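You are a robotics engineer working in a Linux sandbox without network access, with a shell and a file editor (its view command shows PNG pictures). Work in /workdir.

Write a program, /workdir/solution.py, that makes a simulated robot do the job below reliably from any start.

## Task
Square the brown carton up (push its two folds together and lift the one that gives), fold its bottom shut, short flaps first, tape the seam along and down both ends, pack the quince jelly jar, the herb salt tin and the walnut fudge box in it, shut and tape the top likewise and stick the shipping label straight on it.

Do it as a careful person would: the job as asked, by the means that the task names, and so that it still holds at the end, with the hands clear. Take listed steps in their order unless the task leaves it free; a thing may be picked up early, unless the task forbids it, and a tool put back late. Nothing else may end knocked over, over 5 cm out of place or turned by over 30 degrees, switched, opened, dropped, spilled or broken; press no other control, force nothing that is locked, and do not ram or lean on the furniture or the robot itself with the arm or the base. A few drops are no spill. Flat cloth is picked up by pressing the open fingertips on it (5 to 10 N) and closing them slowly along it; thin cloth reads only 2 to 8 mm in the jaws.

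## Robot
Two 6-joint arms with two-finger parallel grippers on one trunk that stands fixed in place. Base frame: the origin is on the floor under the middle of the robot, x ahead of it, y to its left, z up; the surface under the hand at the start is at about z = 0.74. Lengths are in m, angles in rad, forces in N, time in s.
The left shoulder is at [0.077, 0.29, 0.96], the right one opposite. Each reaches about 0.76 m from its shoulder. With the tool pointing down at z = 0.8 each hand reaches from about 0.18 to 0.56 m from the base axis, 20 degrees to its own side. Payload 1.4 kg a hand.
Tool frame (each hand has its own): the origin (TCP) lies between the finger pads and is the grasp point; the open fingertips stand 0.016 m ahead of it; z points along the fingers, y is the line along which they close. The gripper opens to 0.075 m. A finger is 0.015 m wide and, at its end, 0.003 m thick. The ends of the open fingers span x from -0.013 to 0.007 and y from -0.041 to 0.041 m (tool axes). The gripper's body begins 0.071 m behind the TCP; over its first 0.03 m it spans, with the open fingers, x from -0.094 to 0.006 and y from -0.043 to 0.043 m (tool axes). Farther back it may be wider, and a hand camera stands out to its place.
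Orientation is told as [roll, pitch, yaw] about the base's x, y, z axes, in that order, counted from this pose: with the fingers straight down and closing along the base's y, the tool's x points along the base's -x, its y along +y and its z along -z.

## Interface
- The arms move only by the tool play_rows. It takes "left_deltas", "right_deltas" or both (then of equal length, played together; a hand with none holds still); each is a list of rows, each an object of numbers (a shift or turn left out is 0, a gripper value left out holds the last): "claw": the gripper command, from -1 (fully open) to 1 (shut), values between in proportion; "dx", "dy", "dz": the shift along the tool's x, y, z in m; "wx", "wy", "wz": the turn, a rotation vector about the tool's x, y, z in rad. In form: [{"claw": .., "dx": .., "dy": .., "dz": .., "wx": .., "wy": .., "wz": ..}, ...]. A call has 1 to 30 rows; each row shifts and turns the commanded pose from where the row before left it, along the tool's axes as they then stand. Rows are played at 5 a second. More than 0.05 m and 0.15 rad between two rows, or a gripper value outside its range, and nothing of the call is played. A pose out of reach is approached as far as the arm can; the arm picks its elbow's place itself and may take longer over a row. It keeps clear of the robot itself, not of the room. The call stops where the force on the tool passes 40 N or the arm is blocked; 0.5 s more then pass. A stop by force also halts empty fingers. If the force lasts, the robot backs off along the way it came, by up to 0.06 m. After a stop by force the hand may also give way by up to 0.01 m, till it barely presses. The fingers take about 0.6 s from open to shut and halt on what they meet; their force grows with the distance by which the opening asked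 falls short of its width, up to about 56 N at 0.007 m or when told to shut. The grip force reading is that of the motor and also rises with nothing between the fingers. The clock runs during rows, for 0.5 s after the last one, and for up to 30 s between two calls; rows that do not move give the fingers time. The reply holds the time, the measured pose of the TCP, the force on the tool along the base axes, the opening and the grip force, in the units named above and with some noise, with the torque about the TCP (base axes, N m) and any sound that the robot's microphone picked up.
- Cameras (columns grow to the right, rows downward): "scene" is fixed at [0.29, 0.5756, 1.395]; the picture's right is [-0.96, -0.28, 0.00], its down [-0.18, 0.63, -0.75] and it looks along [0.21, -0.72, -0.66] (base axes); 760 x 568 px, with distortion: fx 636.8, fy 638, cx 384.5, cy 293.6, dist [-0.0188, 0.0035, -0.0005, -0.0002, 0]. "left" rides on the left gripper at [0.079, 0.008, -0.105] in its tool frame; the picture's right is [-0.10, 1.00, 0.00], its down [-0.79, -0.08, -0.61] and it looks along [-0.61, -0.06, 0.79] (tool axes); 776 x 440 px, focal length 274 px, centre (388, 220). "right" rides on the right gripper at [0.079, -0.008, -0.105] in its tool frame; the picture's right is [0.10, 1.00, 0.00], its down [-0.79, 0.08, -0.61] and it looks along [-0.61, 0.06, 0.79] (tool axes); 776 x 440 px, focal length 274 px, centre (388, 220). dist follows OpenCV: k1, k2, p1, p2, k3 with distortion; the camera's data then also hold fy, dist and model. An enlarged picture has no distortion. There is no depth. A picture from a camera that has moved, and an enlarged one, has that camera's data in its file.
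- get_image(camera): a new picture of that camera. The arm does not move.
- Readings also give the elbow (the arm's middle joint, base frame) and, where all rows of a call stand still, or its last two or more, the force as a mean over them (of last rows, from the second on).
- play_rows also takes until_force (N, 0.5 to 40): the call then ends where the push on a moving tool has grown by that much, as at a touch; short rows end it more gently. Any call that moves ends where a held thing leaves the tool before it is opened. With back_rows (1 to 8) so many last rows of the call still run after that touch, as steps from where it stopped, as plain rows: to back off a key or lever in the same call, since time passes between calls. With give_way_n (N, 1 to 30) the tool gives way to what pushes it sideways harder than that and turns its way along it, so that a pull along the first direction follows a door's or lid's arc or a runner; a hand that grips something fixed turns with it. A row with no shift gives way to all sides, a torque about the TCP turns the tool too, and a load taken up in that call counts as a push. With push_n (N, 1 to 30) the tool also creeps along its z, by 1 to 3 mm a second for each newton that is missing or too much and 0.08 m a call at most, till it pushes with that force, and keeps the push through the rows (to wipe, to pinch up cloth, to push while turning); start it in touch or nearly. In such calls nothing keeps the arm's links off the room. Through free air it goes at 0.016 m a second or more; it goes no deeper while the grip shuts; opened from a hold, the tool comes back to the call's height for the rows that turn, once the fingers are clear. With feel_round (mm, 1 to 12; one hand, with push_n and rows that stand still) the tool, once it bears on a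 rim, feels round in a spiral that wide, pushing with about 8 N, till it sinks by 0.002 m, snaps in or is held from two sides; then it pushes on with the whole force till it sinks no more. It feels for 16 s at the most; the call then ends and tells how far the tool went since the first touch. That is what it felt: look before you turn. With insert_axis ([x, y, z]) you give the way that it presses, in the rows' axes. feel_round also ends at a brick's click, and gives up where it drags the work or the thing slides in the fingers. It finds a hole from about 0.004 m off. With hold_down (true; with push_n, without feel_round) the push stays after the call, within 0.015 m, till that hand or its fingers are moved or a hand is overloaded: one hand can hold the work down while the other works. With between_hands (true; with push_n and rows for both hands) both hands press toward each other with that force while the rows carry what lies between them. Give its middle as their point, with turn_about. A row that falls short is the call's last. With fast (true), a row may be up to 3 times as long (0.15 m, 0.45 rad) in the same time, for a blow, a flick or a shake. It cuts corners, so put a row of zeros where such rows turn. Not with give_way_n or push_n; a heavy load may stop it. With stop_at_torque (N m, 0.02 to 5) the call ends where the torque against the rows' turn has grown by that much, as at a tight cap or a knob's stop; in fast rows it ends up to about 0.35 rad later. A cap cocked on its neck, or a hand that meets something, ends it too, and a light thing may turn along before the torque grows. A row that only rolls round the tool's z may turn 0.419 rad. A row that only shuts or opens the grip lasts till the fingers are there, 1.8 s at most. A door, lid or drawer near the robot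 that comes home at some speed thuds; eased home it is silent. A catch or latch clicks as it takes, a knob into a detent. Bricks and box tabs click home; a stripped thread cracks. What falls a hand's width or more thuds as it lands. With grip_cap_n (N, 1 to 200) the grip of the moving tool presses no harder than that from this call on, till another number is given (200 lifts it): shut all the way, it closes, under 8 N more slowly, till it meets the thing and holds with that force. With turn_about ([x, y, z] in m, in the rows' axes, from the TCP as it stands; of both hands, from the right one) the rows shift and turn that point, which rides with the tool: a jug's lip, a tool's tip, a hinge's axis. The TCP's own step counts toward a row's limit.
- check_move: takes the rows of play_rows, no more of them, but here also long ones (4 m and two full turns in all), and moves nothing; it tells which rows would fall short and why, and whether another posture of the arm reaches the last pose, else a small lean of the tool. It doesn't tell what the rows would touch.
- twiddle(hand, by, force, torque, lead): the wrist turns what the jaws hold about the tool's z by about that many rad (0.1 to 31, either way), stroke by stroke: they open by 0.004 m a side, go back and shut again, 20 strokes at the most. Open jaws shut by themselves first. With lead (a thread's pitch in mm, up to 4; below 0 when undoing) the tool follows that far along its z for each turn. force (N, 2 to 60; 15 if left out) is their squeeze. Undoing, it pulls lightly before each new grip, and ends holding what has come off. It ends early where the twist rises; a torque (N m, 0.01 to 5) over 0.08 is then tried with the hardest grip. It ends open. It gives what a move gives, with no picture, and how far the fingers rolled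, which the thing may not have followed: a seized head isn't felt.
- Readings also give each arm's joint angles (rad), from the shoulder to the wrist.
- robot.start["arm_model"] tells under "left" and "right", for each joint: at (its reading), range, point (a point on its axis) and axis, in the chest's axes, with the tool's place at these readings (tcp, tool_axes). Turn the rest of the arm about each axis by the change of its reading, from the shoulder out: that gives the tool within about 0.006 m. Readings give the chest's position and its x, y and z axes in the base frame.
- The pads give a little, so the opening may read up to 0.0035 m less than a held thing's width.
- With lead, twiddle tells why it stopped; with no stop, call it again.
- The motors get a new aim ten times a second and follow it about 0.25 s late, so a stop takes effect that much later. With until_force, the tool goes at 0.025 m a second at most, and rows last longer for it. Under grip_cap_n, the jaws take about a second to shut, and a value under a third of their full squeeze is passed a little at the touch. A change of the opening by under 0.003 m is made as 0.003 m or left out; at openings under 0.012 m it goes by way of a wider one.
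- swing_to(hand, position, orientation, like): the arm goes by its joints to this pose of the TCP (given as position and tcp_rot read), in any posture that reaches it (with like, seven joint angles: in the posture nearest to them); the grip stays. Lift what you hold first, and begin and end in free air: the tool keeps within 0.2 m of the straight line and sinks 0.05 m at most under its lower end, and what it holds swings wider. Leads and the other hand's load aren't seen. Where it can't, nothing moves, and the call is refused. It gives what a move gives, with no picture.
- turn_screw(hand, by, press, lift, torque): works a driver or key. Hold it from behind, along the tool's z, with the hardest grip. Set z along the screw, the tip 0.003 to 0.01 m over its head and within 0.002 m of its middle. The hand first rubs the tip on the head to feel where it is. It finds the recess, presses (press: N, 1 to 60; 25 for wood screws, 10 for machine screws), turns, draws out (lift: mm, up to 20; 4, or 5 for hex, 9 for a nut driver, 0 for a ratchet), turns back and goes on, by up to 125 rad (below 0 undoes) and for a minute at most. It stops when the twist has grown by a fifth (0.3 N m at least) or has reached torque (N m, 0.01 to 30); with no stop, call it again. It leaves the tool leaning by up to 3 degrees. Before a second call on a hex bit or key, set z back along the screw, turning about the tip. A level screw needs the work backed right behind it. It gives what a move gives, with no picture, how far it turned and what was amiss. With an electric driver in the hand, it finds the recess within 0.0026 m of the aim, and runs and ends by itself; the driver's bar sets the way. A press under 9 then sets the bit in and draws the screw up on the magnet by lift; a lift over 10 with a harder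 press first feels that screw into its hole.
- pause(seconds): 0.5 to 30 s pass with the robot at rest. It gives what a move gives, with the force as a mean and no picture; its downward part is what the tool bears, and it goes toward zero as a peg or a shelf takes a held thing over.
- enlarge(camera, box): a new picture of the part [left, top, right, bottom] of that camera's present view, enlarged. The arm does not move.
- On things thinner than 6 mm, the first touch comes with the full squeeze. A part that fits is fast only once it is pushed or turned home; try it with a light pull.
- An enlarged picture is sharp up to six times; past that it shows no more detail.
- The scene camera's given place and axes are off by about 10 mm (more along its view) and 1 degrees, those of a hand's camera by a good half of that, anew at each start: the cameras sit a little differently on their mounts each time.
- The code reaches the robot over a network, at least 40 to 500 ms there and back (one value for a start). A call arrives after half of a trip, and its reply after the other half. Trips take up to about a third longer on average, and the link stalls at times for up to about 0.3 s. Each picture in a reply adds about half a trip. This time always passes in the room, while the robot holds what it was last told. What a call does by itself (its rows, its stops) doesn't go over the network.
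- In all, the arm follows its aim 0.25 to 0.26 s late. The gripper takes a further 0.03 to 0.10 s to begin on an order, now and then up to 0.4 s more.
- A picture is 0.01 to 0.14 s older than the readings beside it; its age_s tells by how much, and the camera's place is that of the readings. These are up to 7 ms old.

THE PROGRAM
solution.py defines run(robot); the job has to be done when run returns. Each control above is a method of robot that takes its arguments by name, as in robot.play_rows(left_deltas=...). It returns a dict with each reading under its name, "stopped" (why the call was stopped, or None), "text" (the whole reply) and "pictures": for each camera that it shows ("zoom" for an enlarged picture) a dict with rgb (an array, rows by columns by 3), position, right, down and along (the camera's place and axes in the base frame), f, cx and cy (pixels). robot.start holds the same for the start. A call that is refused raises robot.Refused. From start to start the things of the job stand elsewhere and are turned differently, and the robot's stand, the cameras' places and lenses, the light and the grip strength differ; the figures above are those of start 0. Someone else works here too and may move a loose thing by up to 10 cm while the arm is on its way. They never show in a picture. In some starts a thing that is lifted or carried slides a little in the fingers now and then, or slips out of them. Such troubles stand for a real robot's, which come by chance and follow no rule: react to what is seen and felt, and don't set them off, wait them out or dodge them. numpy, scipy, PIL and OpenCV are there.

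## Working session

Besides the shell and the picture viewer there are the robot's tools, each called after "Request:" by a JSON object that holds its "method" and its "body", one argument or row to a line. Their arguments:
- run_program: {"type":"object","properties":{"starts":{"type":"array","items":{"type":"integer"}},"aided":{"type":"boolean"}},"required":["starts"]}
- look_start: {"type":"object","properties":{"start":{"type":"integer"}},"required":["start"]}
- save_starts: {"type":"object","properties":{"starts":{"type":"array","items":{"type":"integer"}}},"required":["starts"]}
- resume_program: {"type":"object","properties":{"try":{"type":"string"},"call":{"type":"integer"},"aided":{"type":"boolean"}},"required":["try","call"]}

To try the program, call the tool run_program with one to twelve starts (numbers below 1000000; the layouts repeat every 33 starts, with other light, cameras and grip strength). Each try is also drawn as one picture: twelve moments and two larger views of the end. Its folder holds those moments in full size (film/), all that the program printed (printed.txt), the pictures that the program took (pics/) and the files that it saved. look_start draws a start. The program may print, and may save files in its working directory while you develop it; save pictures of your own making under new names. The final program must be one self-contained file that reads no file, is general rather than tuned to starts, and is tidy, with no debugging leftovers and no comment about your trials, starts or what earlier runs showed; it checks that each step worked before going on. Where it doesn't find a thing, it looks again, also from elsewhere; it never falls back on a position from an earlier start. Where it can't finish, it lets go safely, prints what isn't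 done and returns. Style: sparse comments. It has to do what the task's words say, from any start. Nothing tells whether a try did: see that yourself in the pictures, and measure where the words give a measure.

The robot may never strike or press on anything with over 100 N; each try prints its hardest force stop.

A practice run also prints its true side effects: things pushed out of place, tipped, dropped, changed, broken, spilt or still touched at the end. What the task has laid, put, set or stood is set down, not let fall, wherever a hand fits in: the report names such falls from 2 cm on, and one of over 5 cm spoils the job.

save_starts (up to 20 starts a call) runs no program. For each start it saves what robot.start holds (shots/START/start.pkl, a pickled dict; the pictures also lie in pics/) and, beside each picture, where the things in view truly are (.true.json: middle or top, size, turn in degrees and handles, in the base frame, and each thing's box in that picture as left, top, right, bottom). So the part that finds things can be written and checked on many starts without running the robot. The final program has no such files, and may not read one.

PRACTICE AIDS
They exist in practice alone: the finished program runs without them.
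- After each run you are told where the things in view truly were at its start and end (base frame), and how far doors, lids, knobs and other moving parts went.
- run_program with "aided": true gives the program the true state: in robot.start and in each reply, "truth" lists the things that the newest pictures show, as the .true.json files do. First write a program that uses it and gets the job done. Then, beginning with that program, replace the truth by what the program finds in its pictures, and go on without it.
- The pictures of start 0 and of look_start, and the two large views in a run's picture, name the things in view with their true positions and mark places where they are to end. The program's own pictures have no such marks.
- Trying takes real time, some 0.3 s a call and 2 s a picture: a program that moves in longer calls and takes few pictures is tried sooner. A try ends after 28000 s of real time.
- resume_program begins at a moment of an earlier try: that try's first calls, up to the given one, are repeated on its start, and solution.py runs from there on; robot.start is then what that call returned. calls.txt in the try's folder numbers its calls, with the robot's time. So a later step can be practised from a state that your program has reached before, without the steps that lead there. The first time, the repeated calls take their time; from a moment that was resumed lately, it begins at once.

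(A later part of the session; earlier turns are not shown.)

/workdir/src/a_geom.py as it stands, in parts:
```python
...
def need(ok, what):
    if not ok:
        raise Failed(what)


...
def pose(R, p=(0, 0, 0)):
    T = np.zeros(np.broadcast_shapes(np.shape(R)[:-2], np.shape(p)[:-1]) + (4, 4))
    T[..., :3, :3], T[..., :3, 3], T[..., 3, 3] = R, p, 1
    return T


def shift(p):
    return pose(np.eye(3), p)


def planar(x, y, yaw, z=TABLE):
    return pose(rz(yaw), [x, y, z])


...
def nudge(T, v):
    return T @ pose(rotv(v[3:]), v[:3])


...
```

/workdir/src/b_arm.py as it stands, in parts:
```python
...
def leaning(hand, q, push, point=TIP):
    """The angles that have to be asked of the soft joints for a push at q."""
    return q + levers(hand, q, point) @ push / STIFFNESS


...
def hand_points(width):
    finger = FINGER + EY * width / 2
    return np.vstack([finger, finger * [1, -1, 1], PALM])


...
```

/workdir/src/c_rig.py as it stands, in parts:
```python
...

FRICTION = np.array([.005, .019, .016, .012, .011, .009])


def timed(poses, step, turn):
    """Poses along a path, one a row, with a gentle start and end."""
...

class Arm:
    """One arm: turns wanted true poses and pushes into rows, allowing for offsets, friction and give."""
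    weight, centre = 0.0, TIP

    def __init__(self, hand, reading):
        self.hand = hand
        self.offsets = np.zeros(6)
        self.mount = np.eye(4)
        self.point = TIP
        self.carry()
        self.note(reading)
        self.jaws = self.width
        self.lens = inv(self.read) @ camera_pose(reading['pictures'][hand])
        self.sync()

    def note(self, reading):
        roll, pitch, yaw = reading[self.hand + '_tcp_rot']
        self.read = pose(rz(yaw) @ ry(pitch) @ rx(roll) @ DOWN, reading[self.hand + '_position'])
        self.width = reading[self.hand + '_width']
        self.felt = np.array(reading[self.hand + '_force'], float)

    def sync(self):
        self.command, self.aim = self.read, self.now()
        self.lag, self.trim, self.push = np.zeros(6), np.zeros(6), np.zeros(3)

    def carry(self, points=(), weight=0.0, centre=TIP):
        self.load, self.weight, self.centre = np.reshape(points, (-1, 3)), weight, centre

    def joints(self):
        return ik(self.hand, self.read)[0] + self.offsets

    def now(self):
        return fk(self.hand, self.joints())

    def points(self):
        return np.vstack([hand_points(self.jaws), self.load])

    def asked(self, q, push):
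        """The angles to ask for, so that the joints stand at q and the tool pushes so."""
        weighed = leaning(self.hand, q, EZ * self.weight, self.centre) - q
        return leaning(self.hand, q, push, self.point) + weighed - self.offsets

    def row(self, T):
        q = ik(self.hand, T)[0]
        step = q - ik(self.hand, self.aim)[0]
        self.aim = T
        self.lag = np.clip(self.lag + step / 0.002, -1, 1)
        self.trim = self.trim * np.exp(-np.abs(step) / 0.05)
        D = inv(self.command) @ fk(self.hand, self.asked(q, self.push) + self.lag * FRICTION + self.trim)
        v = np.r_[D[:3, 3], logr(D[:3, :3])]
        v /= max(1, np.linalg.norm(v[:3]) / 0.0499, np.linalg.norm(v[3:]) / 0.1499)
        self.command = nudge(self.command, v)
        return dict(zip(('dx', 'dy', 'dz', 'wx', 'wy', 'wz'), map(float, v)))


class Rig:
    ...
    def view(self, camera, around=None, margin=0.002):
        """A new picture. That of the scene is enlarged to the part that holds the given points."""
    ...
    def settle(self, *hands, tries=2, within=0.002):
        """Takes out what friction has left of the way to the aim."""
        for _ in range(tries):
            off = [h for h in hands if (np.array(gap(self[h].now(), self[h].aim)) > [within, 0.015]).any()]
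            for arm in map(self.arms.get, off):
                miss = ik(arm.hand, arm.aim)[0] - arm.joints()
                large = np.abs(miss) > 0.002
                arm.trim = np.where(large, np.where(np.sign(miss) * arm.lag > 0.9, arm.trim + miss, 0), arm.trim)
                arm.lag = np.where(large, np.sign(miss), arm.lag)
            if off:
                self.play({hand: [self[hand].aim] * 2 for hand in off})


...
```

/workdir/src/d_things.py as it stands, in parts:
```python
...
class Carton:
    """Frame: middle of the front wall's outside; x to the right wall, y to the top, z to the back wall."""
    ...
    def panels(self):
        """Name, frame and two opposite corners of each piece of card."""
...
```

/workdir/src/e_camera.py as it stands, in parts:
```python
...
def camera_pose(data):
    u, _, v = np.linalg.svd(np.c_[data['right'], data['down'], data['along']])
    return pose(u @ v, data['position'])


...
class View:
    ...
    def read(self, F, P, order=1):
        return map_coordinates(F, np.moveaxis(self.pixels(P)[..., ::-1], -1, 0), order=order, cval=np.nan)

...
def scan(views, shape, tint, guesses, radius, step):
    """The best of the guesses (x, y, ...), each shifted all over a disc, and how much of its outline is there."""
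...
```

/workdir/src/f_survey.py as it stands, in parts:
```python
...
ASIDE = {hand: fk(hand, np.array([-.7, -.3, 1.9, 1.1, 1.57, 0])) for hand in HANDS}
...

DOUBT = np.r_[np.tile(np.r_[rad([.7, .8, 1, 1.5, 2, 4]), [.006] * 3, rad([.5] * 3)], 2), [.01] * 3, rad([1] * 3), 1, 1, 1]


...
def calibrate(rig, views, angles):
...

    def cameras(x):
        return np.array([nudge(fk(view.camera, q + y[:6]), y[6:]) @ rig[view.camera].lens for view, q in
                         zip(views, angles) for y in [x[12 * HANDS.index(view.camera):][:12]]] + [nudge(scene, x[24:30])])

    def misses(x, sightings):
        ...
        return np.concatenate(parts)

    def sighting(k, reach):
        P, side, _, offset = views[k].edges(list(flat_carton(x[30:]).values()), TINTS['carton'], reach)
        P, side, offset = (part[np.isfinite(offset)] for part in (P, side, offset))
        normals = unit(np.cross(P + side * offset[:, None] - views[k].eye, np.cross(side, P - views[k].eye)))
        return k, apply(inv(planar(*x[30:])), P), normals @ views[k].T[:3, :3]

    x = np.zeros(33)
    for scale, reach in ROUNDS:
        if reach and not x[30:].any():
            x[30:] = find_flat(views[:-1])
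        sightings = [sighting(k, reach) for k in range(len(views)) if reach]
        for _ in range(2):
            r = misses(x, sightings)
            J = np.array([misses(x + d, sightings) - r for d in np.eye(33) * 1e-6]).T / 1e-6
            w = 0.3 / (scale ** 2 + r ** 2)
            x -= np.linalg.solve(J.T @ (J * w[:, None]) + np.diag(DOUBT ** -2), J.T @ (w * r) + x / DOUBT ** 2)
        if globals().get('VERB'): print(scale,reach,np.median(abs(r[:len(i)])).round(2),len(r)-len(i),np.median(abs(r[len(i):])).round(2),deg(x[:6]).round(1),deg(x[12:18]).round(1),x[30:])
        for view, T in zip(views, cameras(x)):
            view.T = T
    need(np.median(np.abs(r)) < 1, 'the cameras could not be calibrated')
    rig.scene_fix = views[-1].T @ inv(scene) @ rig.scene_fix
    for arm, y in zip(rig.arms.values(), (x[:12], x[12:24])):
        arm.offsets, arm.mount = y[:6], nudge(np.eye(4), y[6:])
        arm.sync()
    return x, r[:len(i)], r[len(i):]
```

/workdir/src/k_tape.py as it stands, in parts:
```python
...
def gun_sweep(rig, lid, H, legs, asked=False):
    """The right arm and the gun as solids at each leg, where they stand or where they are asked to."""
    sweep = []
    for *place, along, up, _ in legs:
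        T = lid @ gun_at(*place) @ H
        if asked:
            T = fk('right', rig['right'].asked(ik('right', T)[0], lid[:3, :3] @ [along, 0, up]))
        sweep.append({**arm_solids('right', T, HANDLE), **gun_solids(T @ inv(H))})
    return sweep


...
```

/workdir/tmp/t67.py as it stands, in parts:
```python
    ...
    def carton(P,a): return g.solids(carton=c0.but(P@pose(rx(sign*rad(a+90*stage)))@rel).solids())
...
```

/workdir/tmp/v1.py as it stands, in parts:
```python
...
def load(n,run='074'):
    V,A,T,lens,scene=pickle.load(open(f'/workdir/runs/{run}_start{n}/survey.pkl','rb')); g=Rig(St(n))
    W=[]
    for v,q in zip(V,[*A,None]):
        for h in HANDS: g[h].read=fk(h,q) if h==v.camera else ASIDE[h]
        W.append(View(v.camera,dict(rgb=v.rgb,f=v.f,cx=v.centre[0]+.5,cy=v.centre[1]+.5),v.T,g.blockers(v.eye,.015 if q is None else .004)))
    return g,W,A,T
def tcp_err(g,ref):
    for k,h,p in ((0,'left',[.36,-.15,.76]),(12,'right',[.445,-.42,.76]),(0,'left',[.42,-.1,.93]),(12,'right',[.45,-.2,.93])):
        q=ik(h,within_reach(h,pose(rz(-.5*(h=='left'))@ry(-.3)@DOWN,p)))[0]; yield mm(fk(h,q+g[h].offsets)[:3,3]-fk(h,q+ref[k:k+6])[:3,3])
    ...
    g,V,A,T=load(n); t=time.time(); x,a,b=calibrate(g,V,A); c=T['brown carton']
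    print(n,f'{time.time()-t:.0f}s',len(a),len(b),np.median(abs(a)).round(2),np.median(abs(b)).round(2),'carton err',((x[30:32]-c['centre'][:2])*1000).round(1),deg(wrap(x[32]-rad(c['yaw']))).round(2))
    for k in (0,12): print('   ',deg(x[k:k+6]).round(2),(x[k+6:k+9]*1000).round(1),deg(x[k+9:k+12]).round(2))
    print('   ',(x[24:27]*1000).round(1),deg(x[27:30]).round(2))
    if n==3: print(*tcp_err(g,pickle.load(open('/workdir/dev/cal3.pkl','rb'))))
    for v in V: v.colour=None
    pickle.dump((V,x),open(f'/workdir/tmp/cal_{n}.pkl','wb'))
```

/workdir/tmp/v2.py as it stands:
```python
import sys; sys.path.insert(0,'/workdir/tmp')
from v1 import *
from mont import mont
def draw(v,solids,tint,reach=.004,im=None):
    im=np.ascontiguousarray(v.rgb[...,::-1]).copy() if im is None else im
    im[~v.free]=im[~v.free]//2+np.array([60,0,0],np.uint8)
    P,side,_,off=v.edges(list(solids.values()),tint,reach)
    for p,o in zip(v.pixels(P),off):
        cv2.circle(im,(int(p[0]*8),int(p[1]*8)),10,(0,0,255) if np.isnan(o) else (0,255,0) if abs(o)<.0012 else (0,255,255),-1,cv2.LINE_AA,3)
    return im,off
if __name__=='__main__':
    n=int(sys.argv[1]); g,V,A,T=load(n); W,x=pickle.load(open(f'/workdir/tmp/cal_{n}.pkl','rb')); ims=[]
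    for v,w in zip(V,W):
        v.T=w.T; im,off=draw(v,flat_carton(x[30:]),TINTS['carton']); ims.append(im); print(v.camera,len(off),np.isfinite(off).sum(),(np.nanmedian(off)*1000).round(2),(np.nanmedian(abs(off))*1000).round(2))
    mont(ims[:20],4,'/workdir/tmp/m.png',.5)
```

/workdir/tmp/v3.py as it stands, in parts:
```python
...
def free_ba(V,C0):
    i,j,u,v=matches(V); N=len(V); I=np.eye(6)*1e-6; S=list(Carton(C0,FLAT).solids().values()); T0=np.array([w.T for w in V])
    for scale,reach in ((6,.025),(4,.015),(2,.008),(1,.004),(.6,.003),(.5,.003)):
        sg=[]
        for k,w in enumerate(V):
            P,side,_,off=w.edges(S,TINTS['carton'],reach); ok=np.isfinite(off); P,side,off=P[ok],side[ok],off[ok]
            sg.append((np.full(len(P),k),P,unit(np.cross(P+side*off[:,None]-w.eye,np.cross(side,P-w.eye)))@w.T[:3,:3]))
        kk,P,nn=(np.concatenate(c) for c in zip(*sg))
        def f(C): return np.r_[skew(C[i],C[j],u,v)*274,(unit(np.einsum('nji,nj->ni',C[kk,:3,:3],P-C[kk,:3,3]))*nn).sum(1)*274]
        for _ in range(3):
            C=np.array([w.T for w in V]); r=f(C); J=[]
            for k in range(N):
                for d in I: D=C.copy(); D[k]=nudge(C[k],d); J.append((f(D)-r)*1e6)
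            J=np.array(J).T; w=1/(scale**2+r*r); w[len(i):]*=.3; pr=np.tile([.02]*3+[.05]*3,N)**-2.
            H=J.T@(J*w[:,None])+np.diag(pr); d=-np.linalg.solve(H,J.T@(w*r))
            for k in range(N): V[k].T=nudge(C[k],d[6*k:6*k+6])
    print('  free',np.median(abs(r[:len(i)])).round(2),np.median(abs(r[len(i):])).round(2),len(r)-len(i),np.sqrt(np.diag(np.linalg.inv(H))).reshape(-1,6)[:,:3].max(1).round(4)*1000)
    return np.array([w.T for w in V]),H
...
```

View /workdir/tmp/m.png

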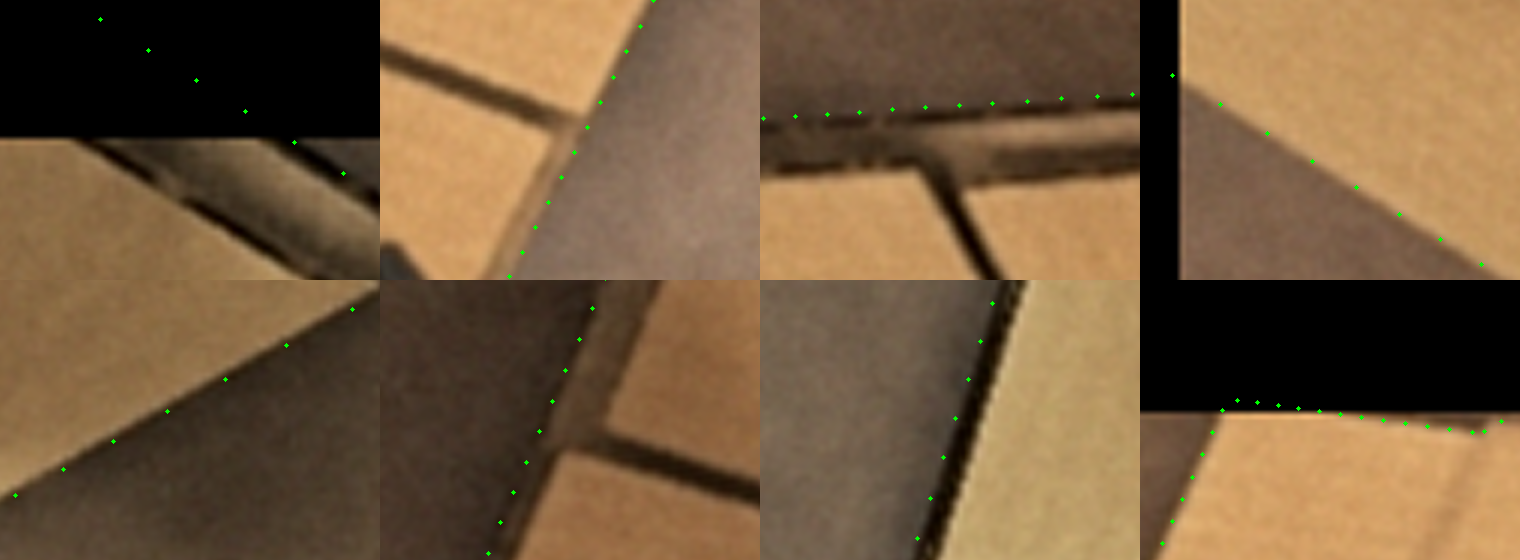

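```bash
cd /workdir; cat > src/g_seeing.py <<'E'
# ---------------------------------------------------------------- seeing the things

# Weights on a view's colours under which each thing stands out from the table by about 1.
TINTS = {'flat': (0, 1.5, 1.2), 'carton': (0, 3, .5), 'box': (0, -1.5, 0), 'jar': (0, 2.5, 0), 'tin': (-3.5, 0, .5),
         'gun': (1, -1, 0), 'label': (0, -1, 1)}
FLAT = rad(2)


def flat_carton(x):
    """The upper face of the flat carton."""
    return {name: box(T, lo, [*hi[:2], lo[2] + 1e-4]) for name, T, lo, hi in Carton(planar(*x), FLAT).panels()
            if np.ravel(name)[0] in ('left', 'back')}


def find_flat(views):
    """The flat carton's x, y and yaw; the slots between its flaps tell which way round it lies."""
    def sheet(x):
        return {'': box(planar(*x), [-.177, -.125, .009], [.177, .125, .01])}

    guesses = [(.45, -.17, yaw) for yaw in rad(np.arange(0, 180, 8))]
    x, score = scan(views[::2], sheet, TINTS['carton'], guesses, 0.3, 0.016)
    need(score > 0.3, 'the flat carton is not to be seen')
    x = fit(views, sheet, TINTS['carton'], x, (.03, .03, .2), (.02, .012))[0]
    ways = [np.r_[x[:2] - rz(yaw)[:2, 0] * SHORT / 2, yaw] for yaw in (x[2], x[2] - np.pi)]
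    return max((fit(views, flat_carton, TINTS['flat'], x, (.03, .03, .2)) for x in ways), key=lambda f: f[1])[0]
E
sed -i "s/values()), TINTS\['carton'\], reach)/values()), TINTS['flat'], reach)/" src/f_survey.py
sed -i "s/S=list(Carton(C0,FLAT).solids().values())/S=list(flat_carton([*C0[:2,3],heading(C0[:3,0])]).values())/; s/TINTS\['carton'\]/TINTS['flat']/; s/((6,.025),(4,.015),(2,.008)/((6,.015),(4,.012),(2,.008)/" tmp/v3.py
python tmp/v1.py | grep -v "^  "; python tmp/v3.py | grep free | cut -c1-30; sed -i "s/for keys in (.*): print/for keys in ([],['sag'],['dir'],['sag','dir'],['sag','dir','lash'],['sag','dir','gain']): print/" tmp/v5.py; python tmp/v5.py | sed 's/  */ /g'
```

```text
3 11s 2051 4492 0.64 0.3 carton err [-2.4  0.3] 0.31
[ 1  1 -1] [ 1 -1  2] [ 1  0 -1] [ 0 -1  3]
24 12s 1775 3900 0.54 0.3 carton err [-1.3  4.1] 0.49
23 11s 1574 5031 0.58 0.28 carton err [-4.8  5.9] 0.2
10 10s 1388 3584 0.51 0.29 carton err [-8.4 12.4] 2.12
  free 0.26 0.16 5432 [1.2 0.5
  free 0.26 0.21 4698 [ 0.8  0
  free 0.23 0.18 6055 [1.  0.4
  free 0.21 0.16 4671 [2.  0.6
[] ['281:2.6/6.4', '286:2.0/6.0', '279:1.8/5.5', '262:2.0/6.2']
['sag'] ['267:3.1/6.3', '198:1.3/3.5', '228:2.0/4.4', '221:2.3/5.2']
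['dir'] ['192:1.9/3.5', '199:2.2/4.6', '218:1.6/4.0', '213:1.8/5.2']
['sag', 'dir'] ['185:2.1/3.7', '139:1.2/2.8', '152:1.5/2.1', '174:1.9/4.1']
['sag', 'dir', 'lash'] ['176:2.0/3.1', '140:1.2/2.6', '145:1.5/2.3', '173:2.0/3.9']
['sag', 'dir', 'gain'] ['164:2.0/4.1', '136:1.1/2.7', '132:1.1/2.2', '141:1.6/3.7']
 off [ 14 19 -8 -10 28 12] mount [-6 3 10 -7 -2 0] sag [ 0 1 -2 15 6 -5] dir [-3 -5 2 4 -2 -1]
 off [ -5 14 2 -12 -25 -93] mount [ 1 -5 -2 0 -3 -1] sag [ 0 1 -1 6 4 1] dir [-4 -2 -3 -4 -2 -2]
 world [-3.5 -0.7 -5.2 6.7 20.3 -0.1]
8.8/7 2.4/4 1.4/2 7.7/9 0.7/2 10.7/15 1.0/1 2.3/5 2.6/8 3.8/10 1.2/2 1.4/3 27.5/76 1.7/3 2.1/2 0.4/1 2.2/10 3.2/9 1.0/4 0.7/3
 off [ -5 -9 32 -15 14 11] mount [ 1 4 7 -4 -5 0] sag [ 0 2 -2 12 17 2] dir [-2 -3 0 0 -2 -3]
 off [ -3 11 -4 -7 -22 29] mount [-3 4 6 -1 3 0] sag [ 0 1 1 9 16 9] dir [-3 -1 -2 -2 -3 -2]
 world [-3.5 5.2 -4.8 2. 16.1 9. ]
1.2/3 1.1/1 0.9/1 0.7/3 0.9/3 1.2/2 2.3/4 0.4/1 0.7/2 16.5/26 2.5/3 0.8/2 1.2/5 0.8/3 9.9/14 7.1/8 6.2/9 2.4/4 1.3/1 0.2/1
 off [-19 -7 25 9 -37 -55] mount [ -8 -3 1 2 -10 1] sag [ 0 1 0 11 21 -13] dir [-3 -2 0 0 -1 -2]
 off [ 4 3 -1 2 -22 75] mount [-3 -4 -5 3 14 2] sag [ 0 1 2 9 30 -43] dir [-3 -3 -3 -2 -2 -3]
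 world [-8. 7.2 -6.3 1. 21.2 7.1]
1.9/2 1.5/2 0.7/1 1.6/3 1.3/2 1.8/2 0.2/1 0.5/1 0.8/1 4.4/1 0.5/3 3.4/6 1.3/6 3.1/4 2.5/6 1.2/4 1.4/1 49.2/44 1.6/1 1.6/2
 off [-22 -1 30 58 19 38] mount [-8 -1 2 2 -8 -1] sag [ 0 2 -1 12 14 18] dir [-3 -3 1 2 -1 0]
 off [ 18 6 -5 -4 -25 57] mount [ 6 -5 -4 -6 2 1] sag [ 0 1 2 2 18 0] dir [-4 -2 -3 -3 -2 -1]
 world [-10.5 12.9 -4.4 2.6 24.1 31.4]
5.2/11 2.3/3 2.3/4 1.4/4 2.0/2 4.0/13 1.9/2 1.1/2 0.8/1 12.1/25 2.9/4 1.2/1 17.7/51 1.6/5 10.3/20 0.5/1 1.0/7 4.1/16 1.5/3 1.5/4
```

```bash
cd /workdir; python - <<'E'
s=open('/workdir/src/c_rig.py').read()
s=s.replace("FRICTION = np.array([.005, .019, .016, .012, .011, .009])\n","FRICTION = np.array([.005, .019, .016, .012, .011, .009])\nPLAY = np.array([.003, .0025, .0015, .0015, .002, .002])\nFLEX, HAND_WEIGHT, HAND_CENTRE = 0.1, 12.0, np.array([-.035, 0, -.1])\n")
old=s[s.index("class Arm:"):s.index("        v = np.r_[D[:3, 3]")]
new='''class Arm:
    """One arm: turns wanted true poses and pushes into rows, allowing for offsets, friction and give."""

    def __init__(self, hand, reading):
        self.hand, self.point = hand, TIP
        self.offsets, self.trunk, self.mount = np.zeros(6), np.eye(4), np.eye(4)
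        self.lag = np.zeros(6)
        self.carry()
        self.note(reading)
        self.jaws = self.width
        self.lens = inv(self.read) @ camera_pose(reading['pictures'][hand])
        self.sync()

    def note(self, reading):
        roll, pitch, yaw = reading[self.hand + '_tcp_rot']
        self.read = pose(rz(yaw) @ ry(pitch) @ rx(roll) @ DOWN, reading[self.hand + '_position'])
        self.width = reading[self.hand + '_width']

    def sync(self):
        self.trim, self.push = np.zeros(6), np.zeros(3)
        self.command, self.aim = self.read, self.now()

    def carry(self, points=(), weight=0.0, centre=TIP):
        self.load, self.weight, self.centre = np.reshape(points, (-1, 3)), weight, centre

    def points(self):
        return np.vstack([hand_points(self.jaws), self.load])

    def give(self, q, push):
        """How far the motors yield to the push and the load."""
        return leaning(self.hand, q, push, self.point) + leaning(self.hand, q, EZ * self.weight, self.centre) - 2 * q

    def slack(self, q, push):
        """How far the motors stand from the links."""
        own = leaning(self.hand, q, EZ * HAND_WEIGHT, HAND_CENTRE) - q
        return FLEX * (self.give(q, push) + own) + self.lag * PLAY - self.offsets

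    def joints(self):
        q = ik(self.hand, self.read)[0]
        return q - self.slack(q, self.push)

    def now(self):
        return self.trunk @ fk(self.hand, self.joints())

    def angles(self, T):
        return ik(self.hand, inv(self.trunk) @ T)[0]

    def asked(self, T, push):
        """The angles to ask for, so that the tool stands at T and pushes so."""
        q = self.angles(T)
        return q + self.give(q, push) + self.slack(q, push)

    def row(self, T):
        step = self.angles(T) - self.angles(self.aim)
        self.aim = T
        self.lag = np.clip(self.lag + step / 0.002, -1, 1)
        self.trim = self.trim * np.exp(-np.abs(step) / 0.05)
        D = inv(self.command) @ fk(self.hand, self.asked(T, self.push) + self.lag * FRICTION + self.trim)
'''
s=s.replace(old,new).replace("miss = ik(arm.hand, arm.aim)[0] - arm.joints()","miss = arm.angles(arm.aim) - arm.joints()")
open('/workdir/src/c_rig.py','w').write(s)
s=open('/workdir/src/k_tape.py').read()
s=s.replace("asked(ik('right', T)[0], lid","asked(T, lid"); open('/workdir/src/k_tape.py','w').write(s)
s=open('/workdir/src/f_survey.py').read()
s=s.replace("""DOUBT = np.r_[np.tile(np.r_[rad([.7, .8, 1, 1.5, 2, 4]), [.006] * 3, rad([.5] * 3)], 2), [.01] * 3, rad([1] * 3), 1, 1, 1]
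""","""# How far off may be: each arm's joints and camera, the scene camera, the trunk, and the flat carton.
DOUBT = np.r_[np.tile(np.r_[rad([.8, .8, 1, 1.5, 2, 4]), [.006] * 3, rad([.5] * 3)], 2),
              np.tile(np.r_[[.01] * 3, rad([1.2] * 3)], 2), 1, 1, 1]
""")
s=s.replace("""        return np.array([nudge(fk(view.camera, q + y[:6]), y[6:]) @ rig[view.camera].lens for view, q in
                         zip(views, angles) for y in [x[12 * HANDS.index(view.camera):][:12]]] + [nudge(scene, x[24:30])])
""","""        arms = [trunk(x) @ nudge(fk(hand, q + y[:6]), y[6:]) @ rig[hand].lens
                for hand, q, y in zip(HANDS, np.split(angles, 2), np.split(x[:24], 2))]
        return np.vstack([*arms, [nudge(scene, x[24:30])]])
""")
s=s.replace("    def cameras(x):","    def trunk(x):\n        return nudge(shift(EZ * 0.96), x[30:36]) @ shift(-EZ * 0.96)\n\n    def cameras(x):")
s=s.replace("x[30:]","x[36:]").replace("zeros(33)","zeros(39)").replace("eye(33)","eye(39)")
s=s.replace("arm.offsets, arm.mount = y[:6], nudge(np.eye(4), y[6:])","arm.offsets, arm.mount, arm.trunk = y[:6], nudge(np.eye(4), y[6:]), trunk(x)")
open('/workdir/src/f_survey.py','w').write(s)
s=open('/workdir/tmp/v1.py').read()
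s=s.replace("    return g,W,A,T\n","""    if run=='074':
        B=A.copy()
        for k,h in enumerate(np.repeat(HANDS,10)): g[h].lag=np.sign(A[k]-(A[k-1] if k%10 else ik(h,ASIDE[h])[0])); B[k]=A[k]-g[h].slack(A[k],0*EZ)
        A=B
    return g,W,A,T
""").replace("x[30:32]","x[36:38]").replace("x[32]","x[38]").replace("print('   ',(x[24:27]*1000).round(1),deg(x[27:30]).round(2))","print('   ',(x[24:27]*1000).round(1),deg(x[27:30]).round(2),'trunk',(x[30:36]*1000).round(1))").replace("    if n==3: print(*tcp_err(g,pickle.load(open('/workdir/dev/cal3.pkl','rb'))))\n","")
open('/workdir/tmp/v1.py','w').write(s)
E
sed -i 's/x\[30:\]/x[36:]/' tmp/v2.py tmp/v3.py; sed -i "s/TINTS\['carton'\]/TINTS['flat']/" tmp/v2.py; python tmp/v1.py
```

```text
3 9s 1968 4641 0.46 0.28 carton err [  2.4 -10.2] -0.36
    [ 1.    1.95 -1.25 -0.71  1.78  0.59] [-5.8  2.7 10.6] [-0.37  0.06 -0.02]
    [-0.7   0.81  0.5  -1.65 -1.53 -5.4 ] [ 1.7 -5.1  0.9] [ 0.05 -0.06 -0.06]
    [-2.3  1.3  8.9] [-0.71 -0.28  0.73] trunk [ -0.1  -6.1   2.2  -6.8 -20.6   0.3]
24 10s 1648 4192 0.7 0.31 carton err [-0.4 -8.8] -0.02
    [-0.16  1.28 -0.02 -0.85  0.94  0.66] [1.3 1.7 6.6] [-0.36 -0.25 -0.02]
    [-0.44  1.03  0.63 -1.69 -1.33  1.71] [-2.5  3.5  5. ] [-0.16  0.29  0.01]
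    [  0.2  -0.8 -11.1] [-0.32  0.57 -0.05] trunk [ -1.3  -7.5   0.9  -7.3 -17.5  -8.3]
23 10s 1527 5103 0.58 0.25 carton err [ 1.4 -2.4] -0.39
    [-1.11  1.54 -0.53  0.94 -2.02 -3.27] [-8.5 -3.   0.4] [ 0.14 -0.43  0.07]
    [-0.29  0.96  0.6  -0.96 -1.41  4.47] [-2.1 -3.9 -4.3] [0.09 0.54 0.09]
    [ 0.8  2.9 -1.8] [ 0.07  0.21 -0.07] trunk [  1.6  -3.   -1.5  -5.8 -23.8  -6.8]
10 10s 1313 3901 0.49 0.27 carton err [-3.6  6.2] 1.3
    [-1.6   1.97 -0.17  3.69  1.18  2.06] [-7.1 -1.   1.6] [ 0.2  -0.45 -0.03]
    [ 0.99  0.65  1.02 -1.91 -1.49  3.34] [ 6.1 -4.8 -0.5] [-0.42  0.14  0.08]
    [-0.9 -0.   0.2] [-0.44 -0.71 -0.4 ] trunk [  0.7  -0.5   2.   -7.  -22.2 -10.8]
```

```bash
cd /workdir; ls; wc -l src/*.py dev/lab.py
```

```text
dev
pics
runs
shots
solution.py
src
start0
tmp
  156 src/a_geom.py
  256 src/b_arm.py
  244 src/c_rig.py
   95 src/d_things.py
  173 src/e_camera.py
  125 src/f_survey.py
   25 src/g_seeing.py
   37 src/h_carton.py
  124 src/i_shut.py
  109 src/j_pack.py
  112 src/k_tape.py
   44 src/l_label.py
  171 dev/lab.py
 1671 total
```

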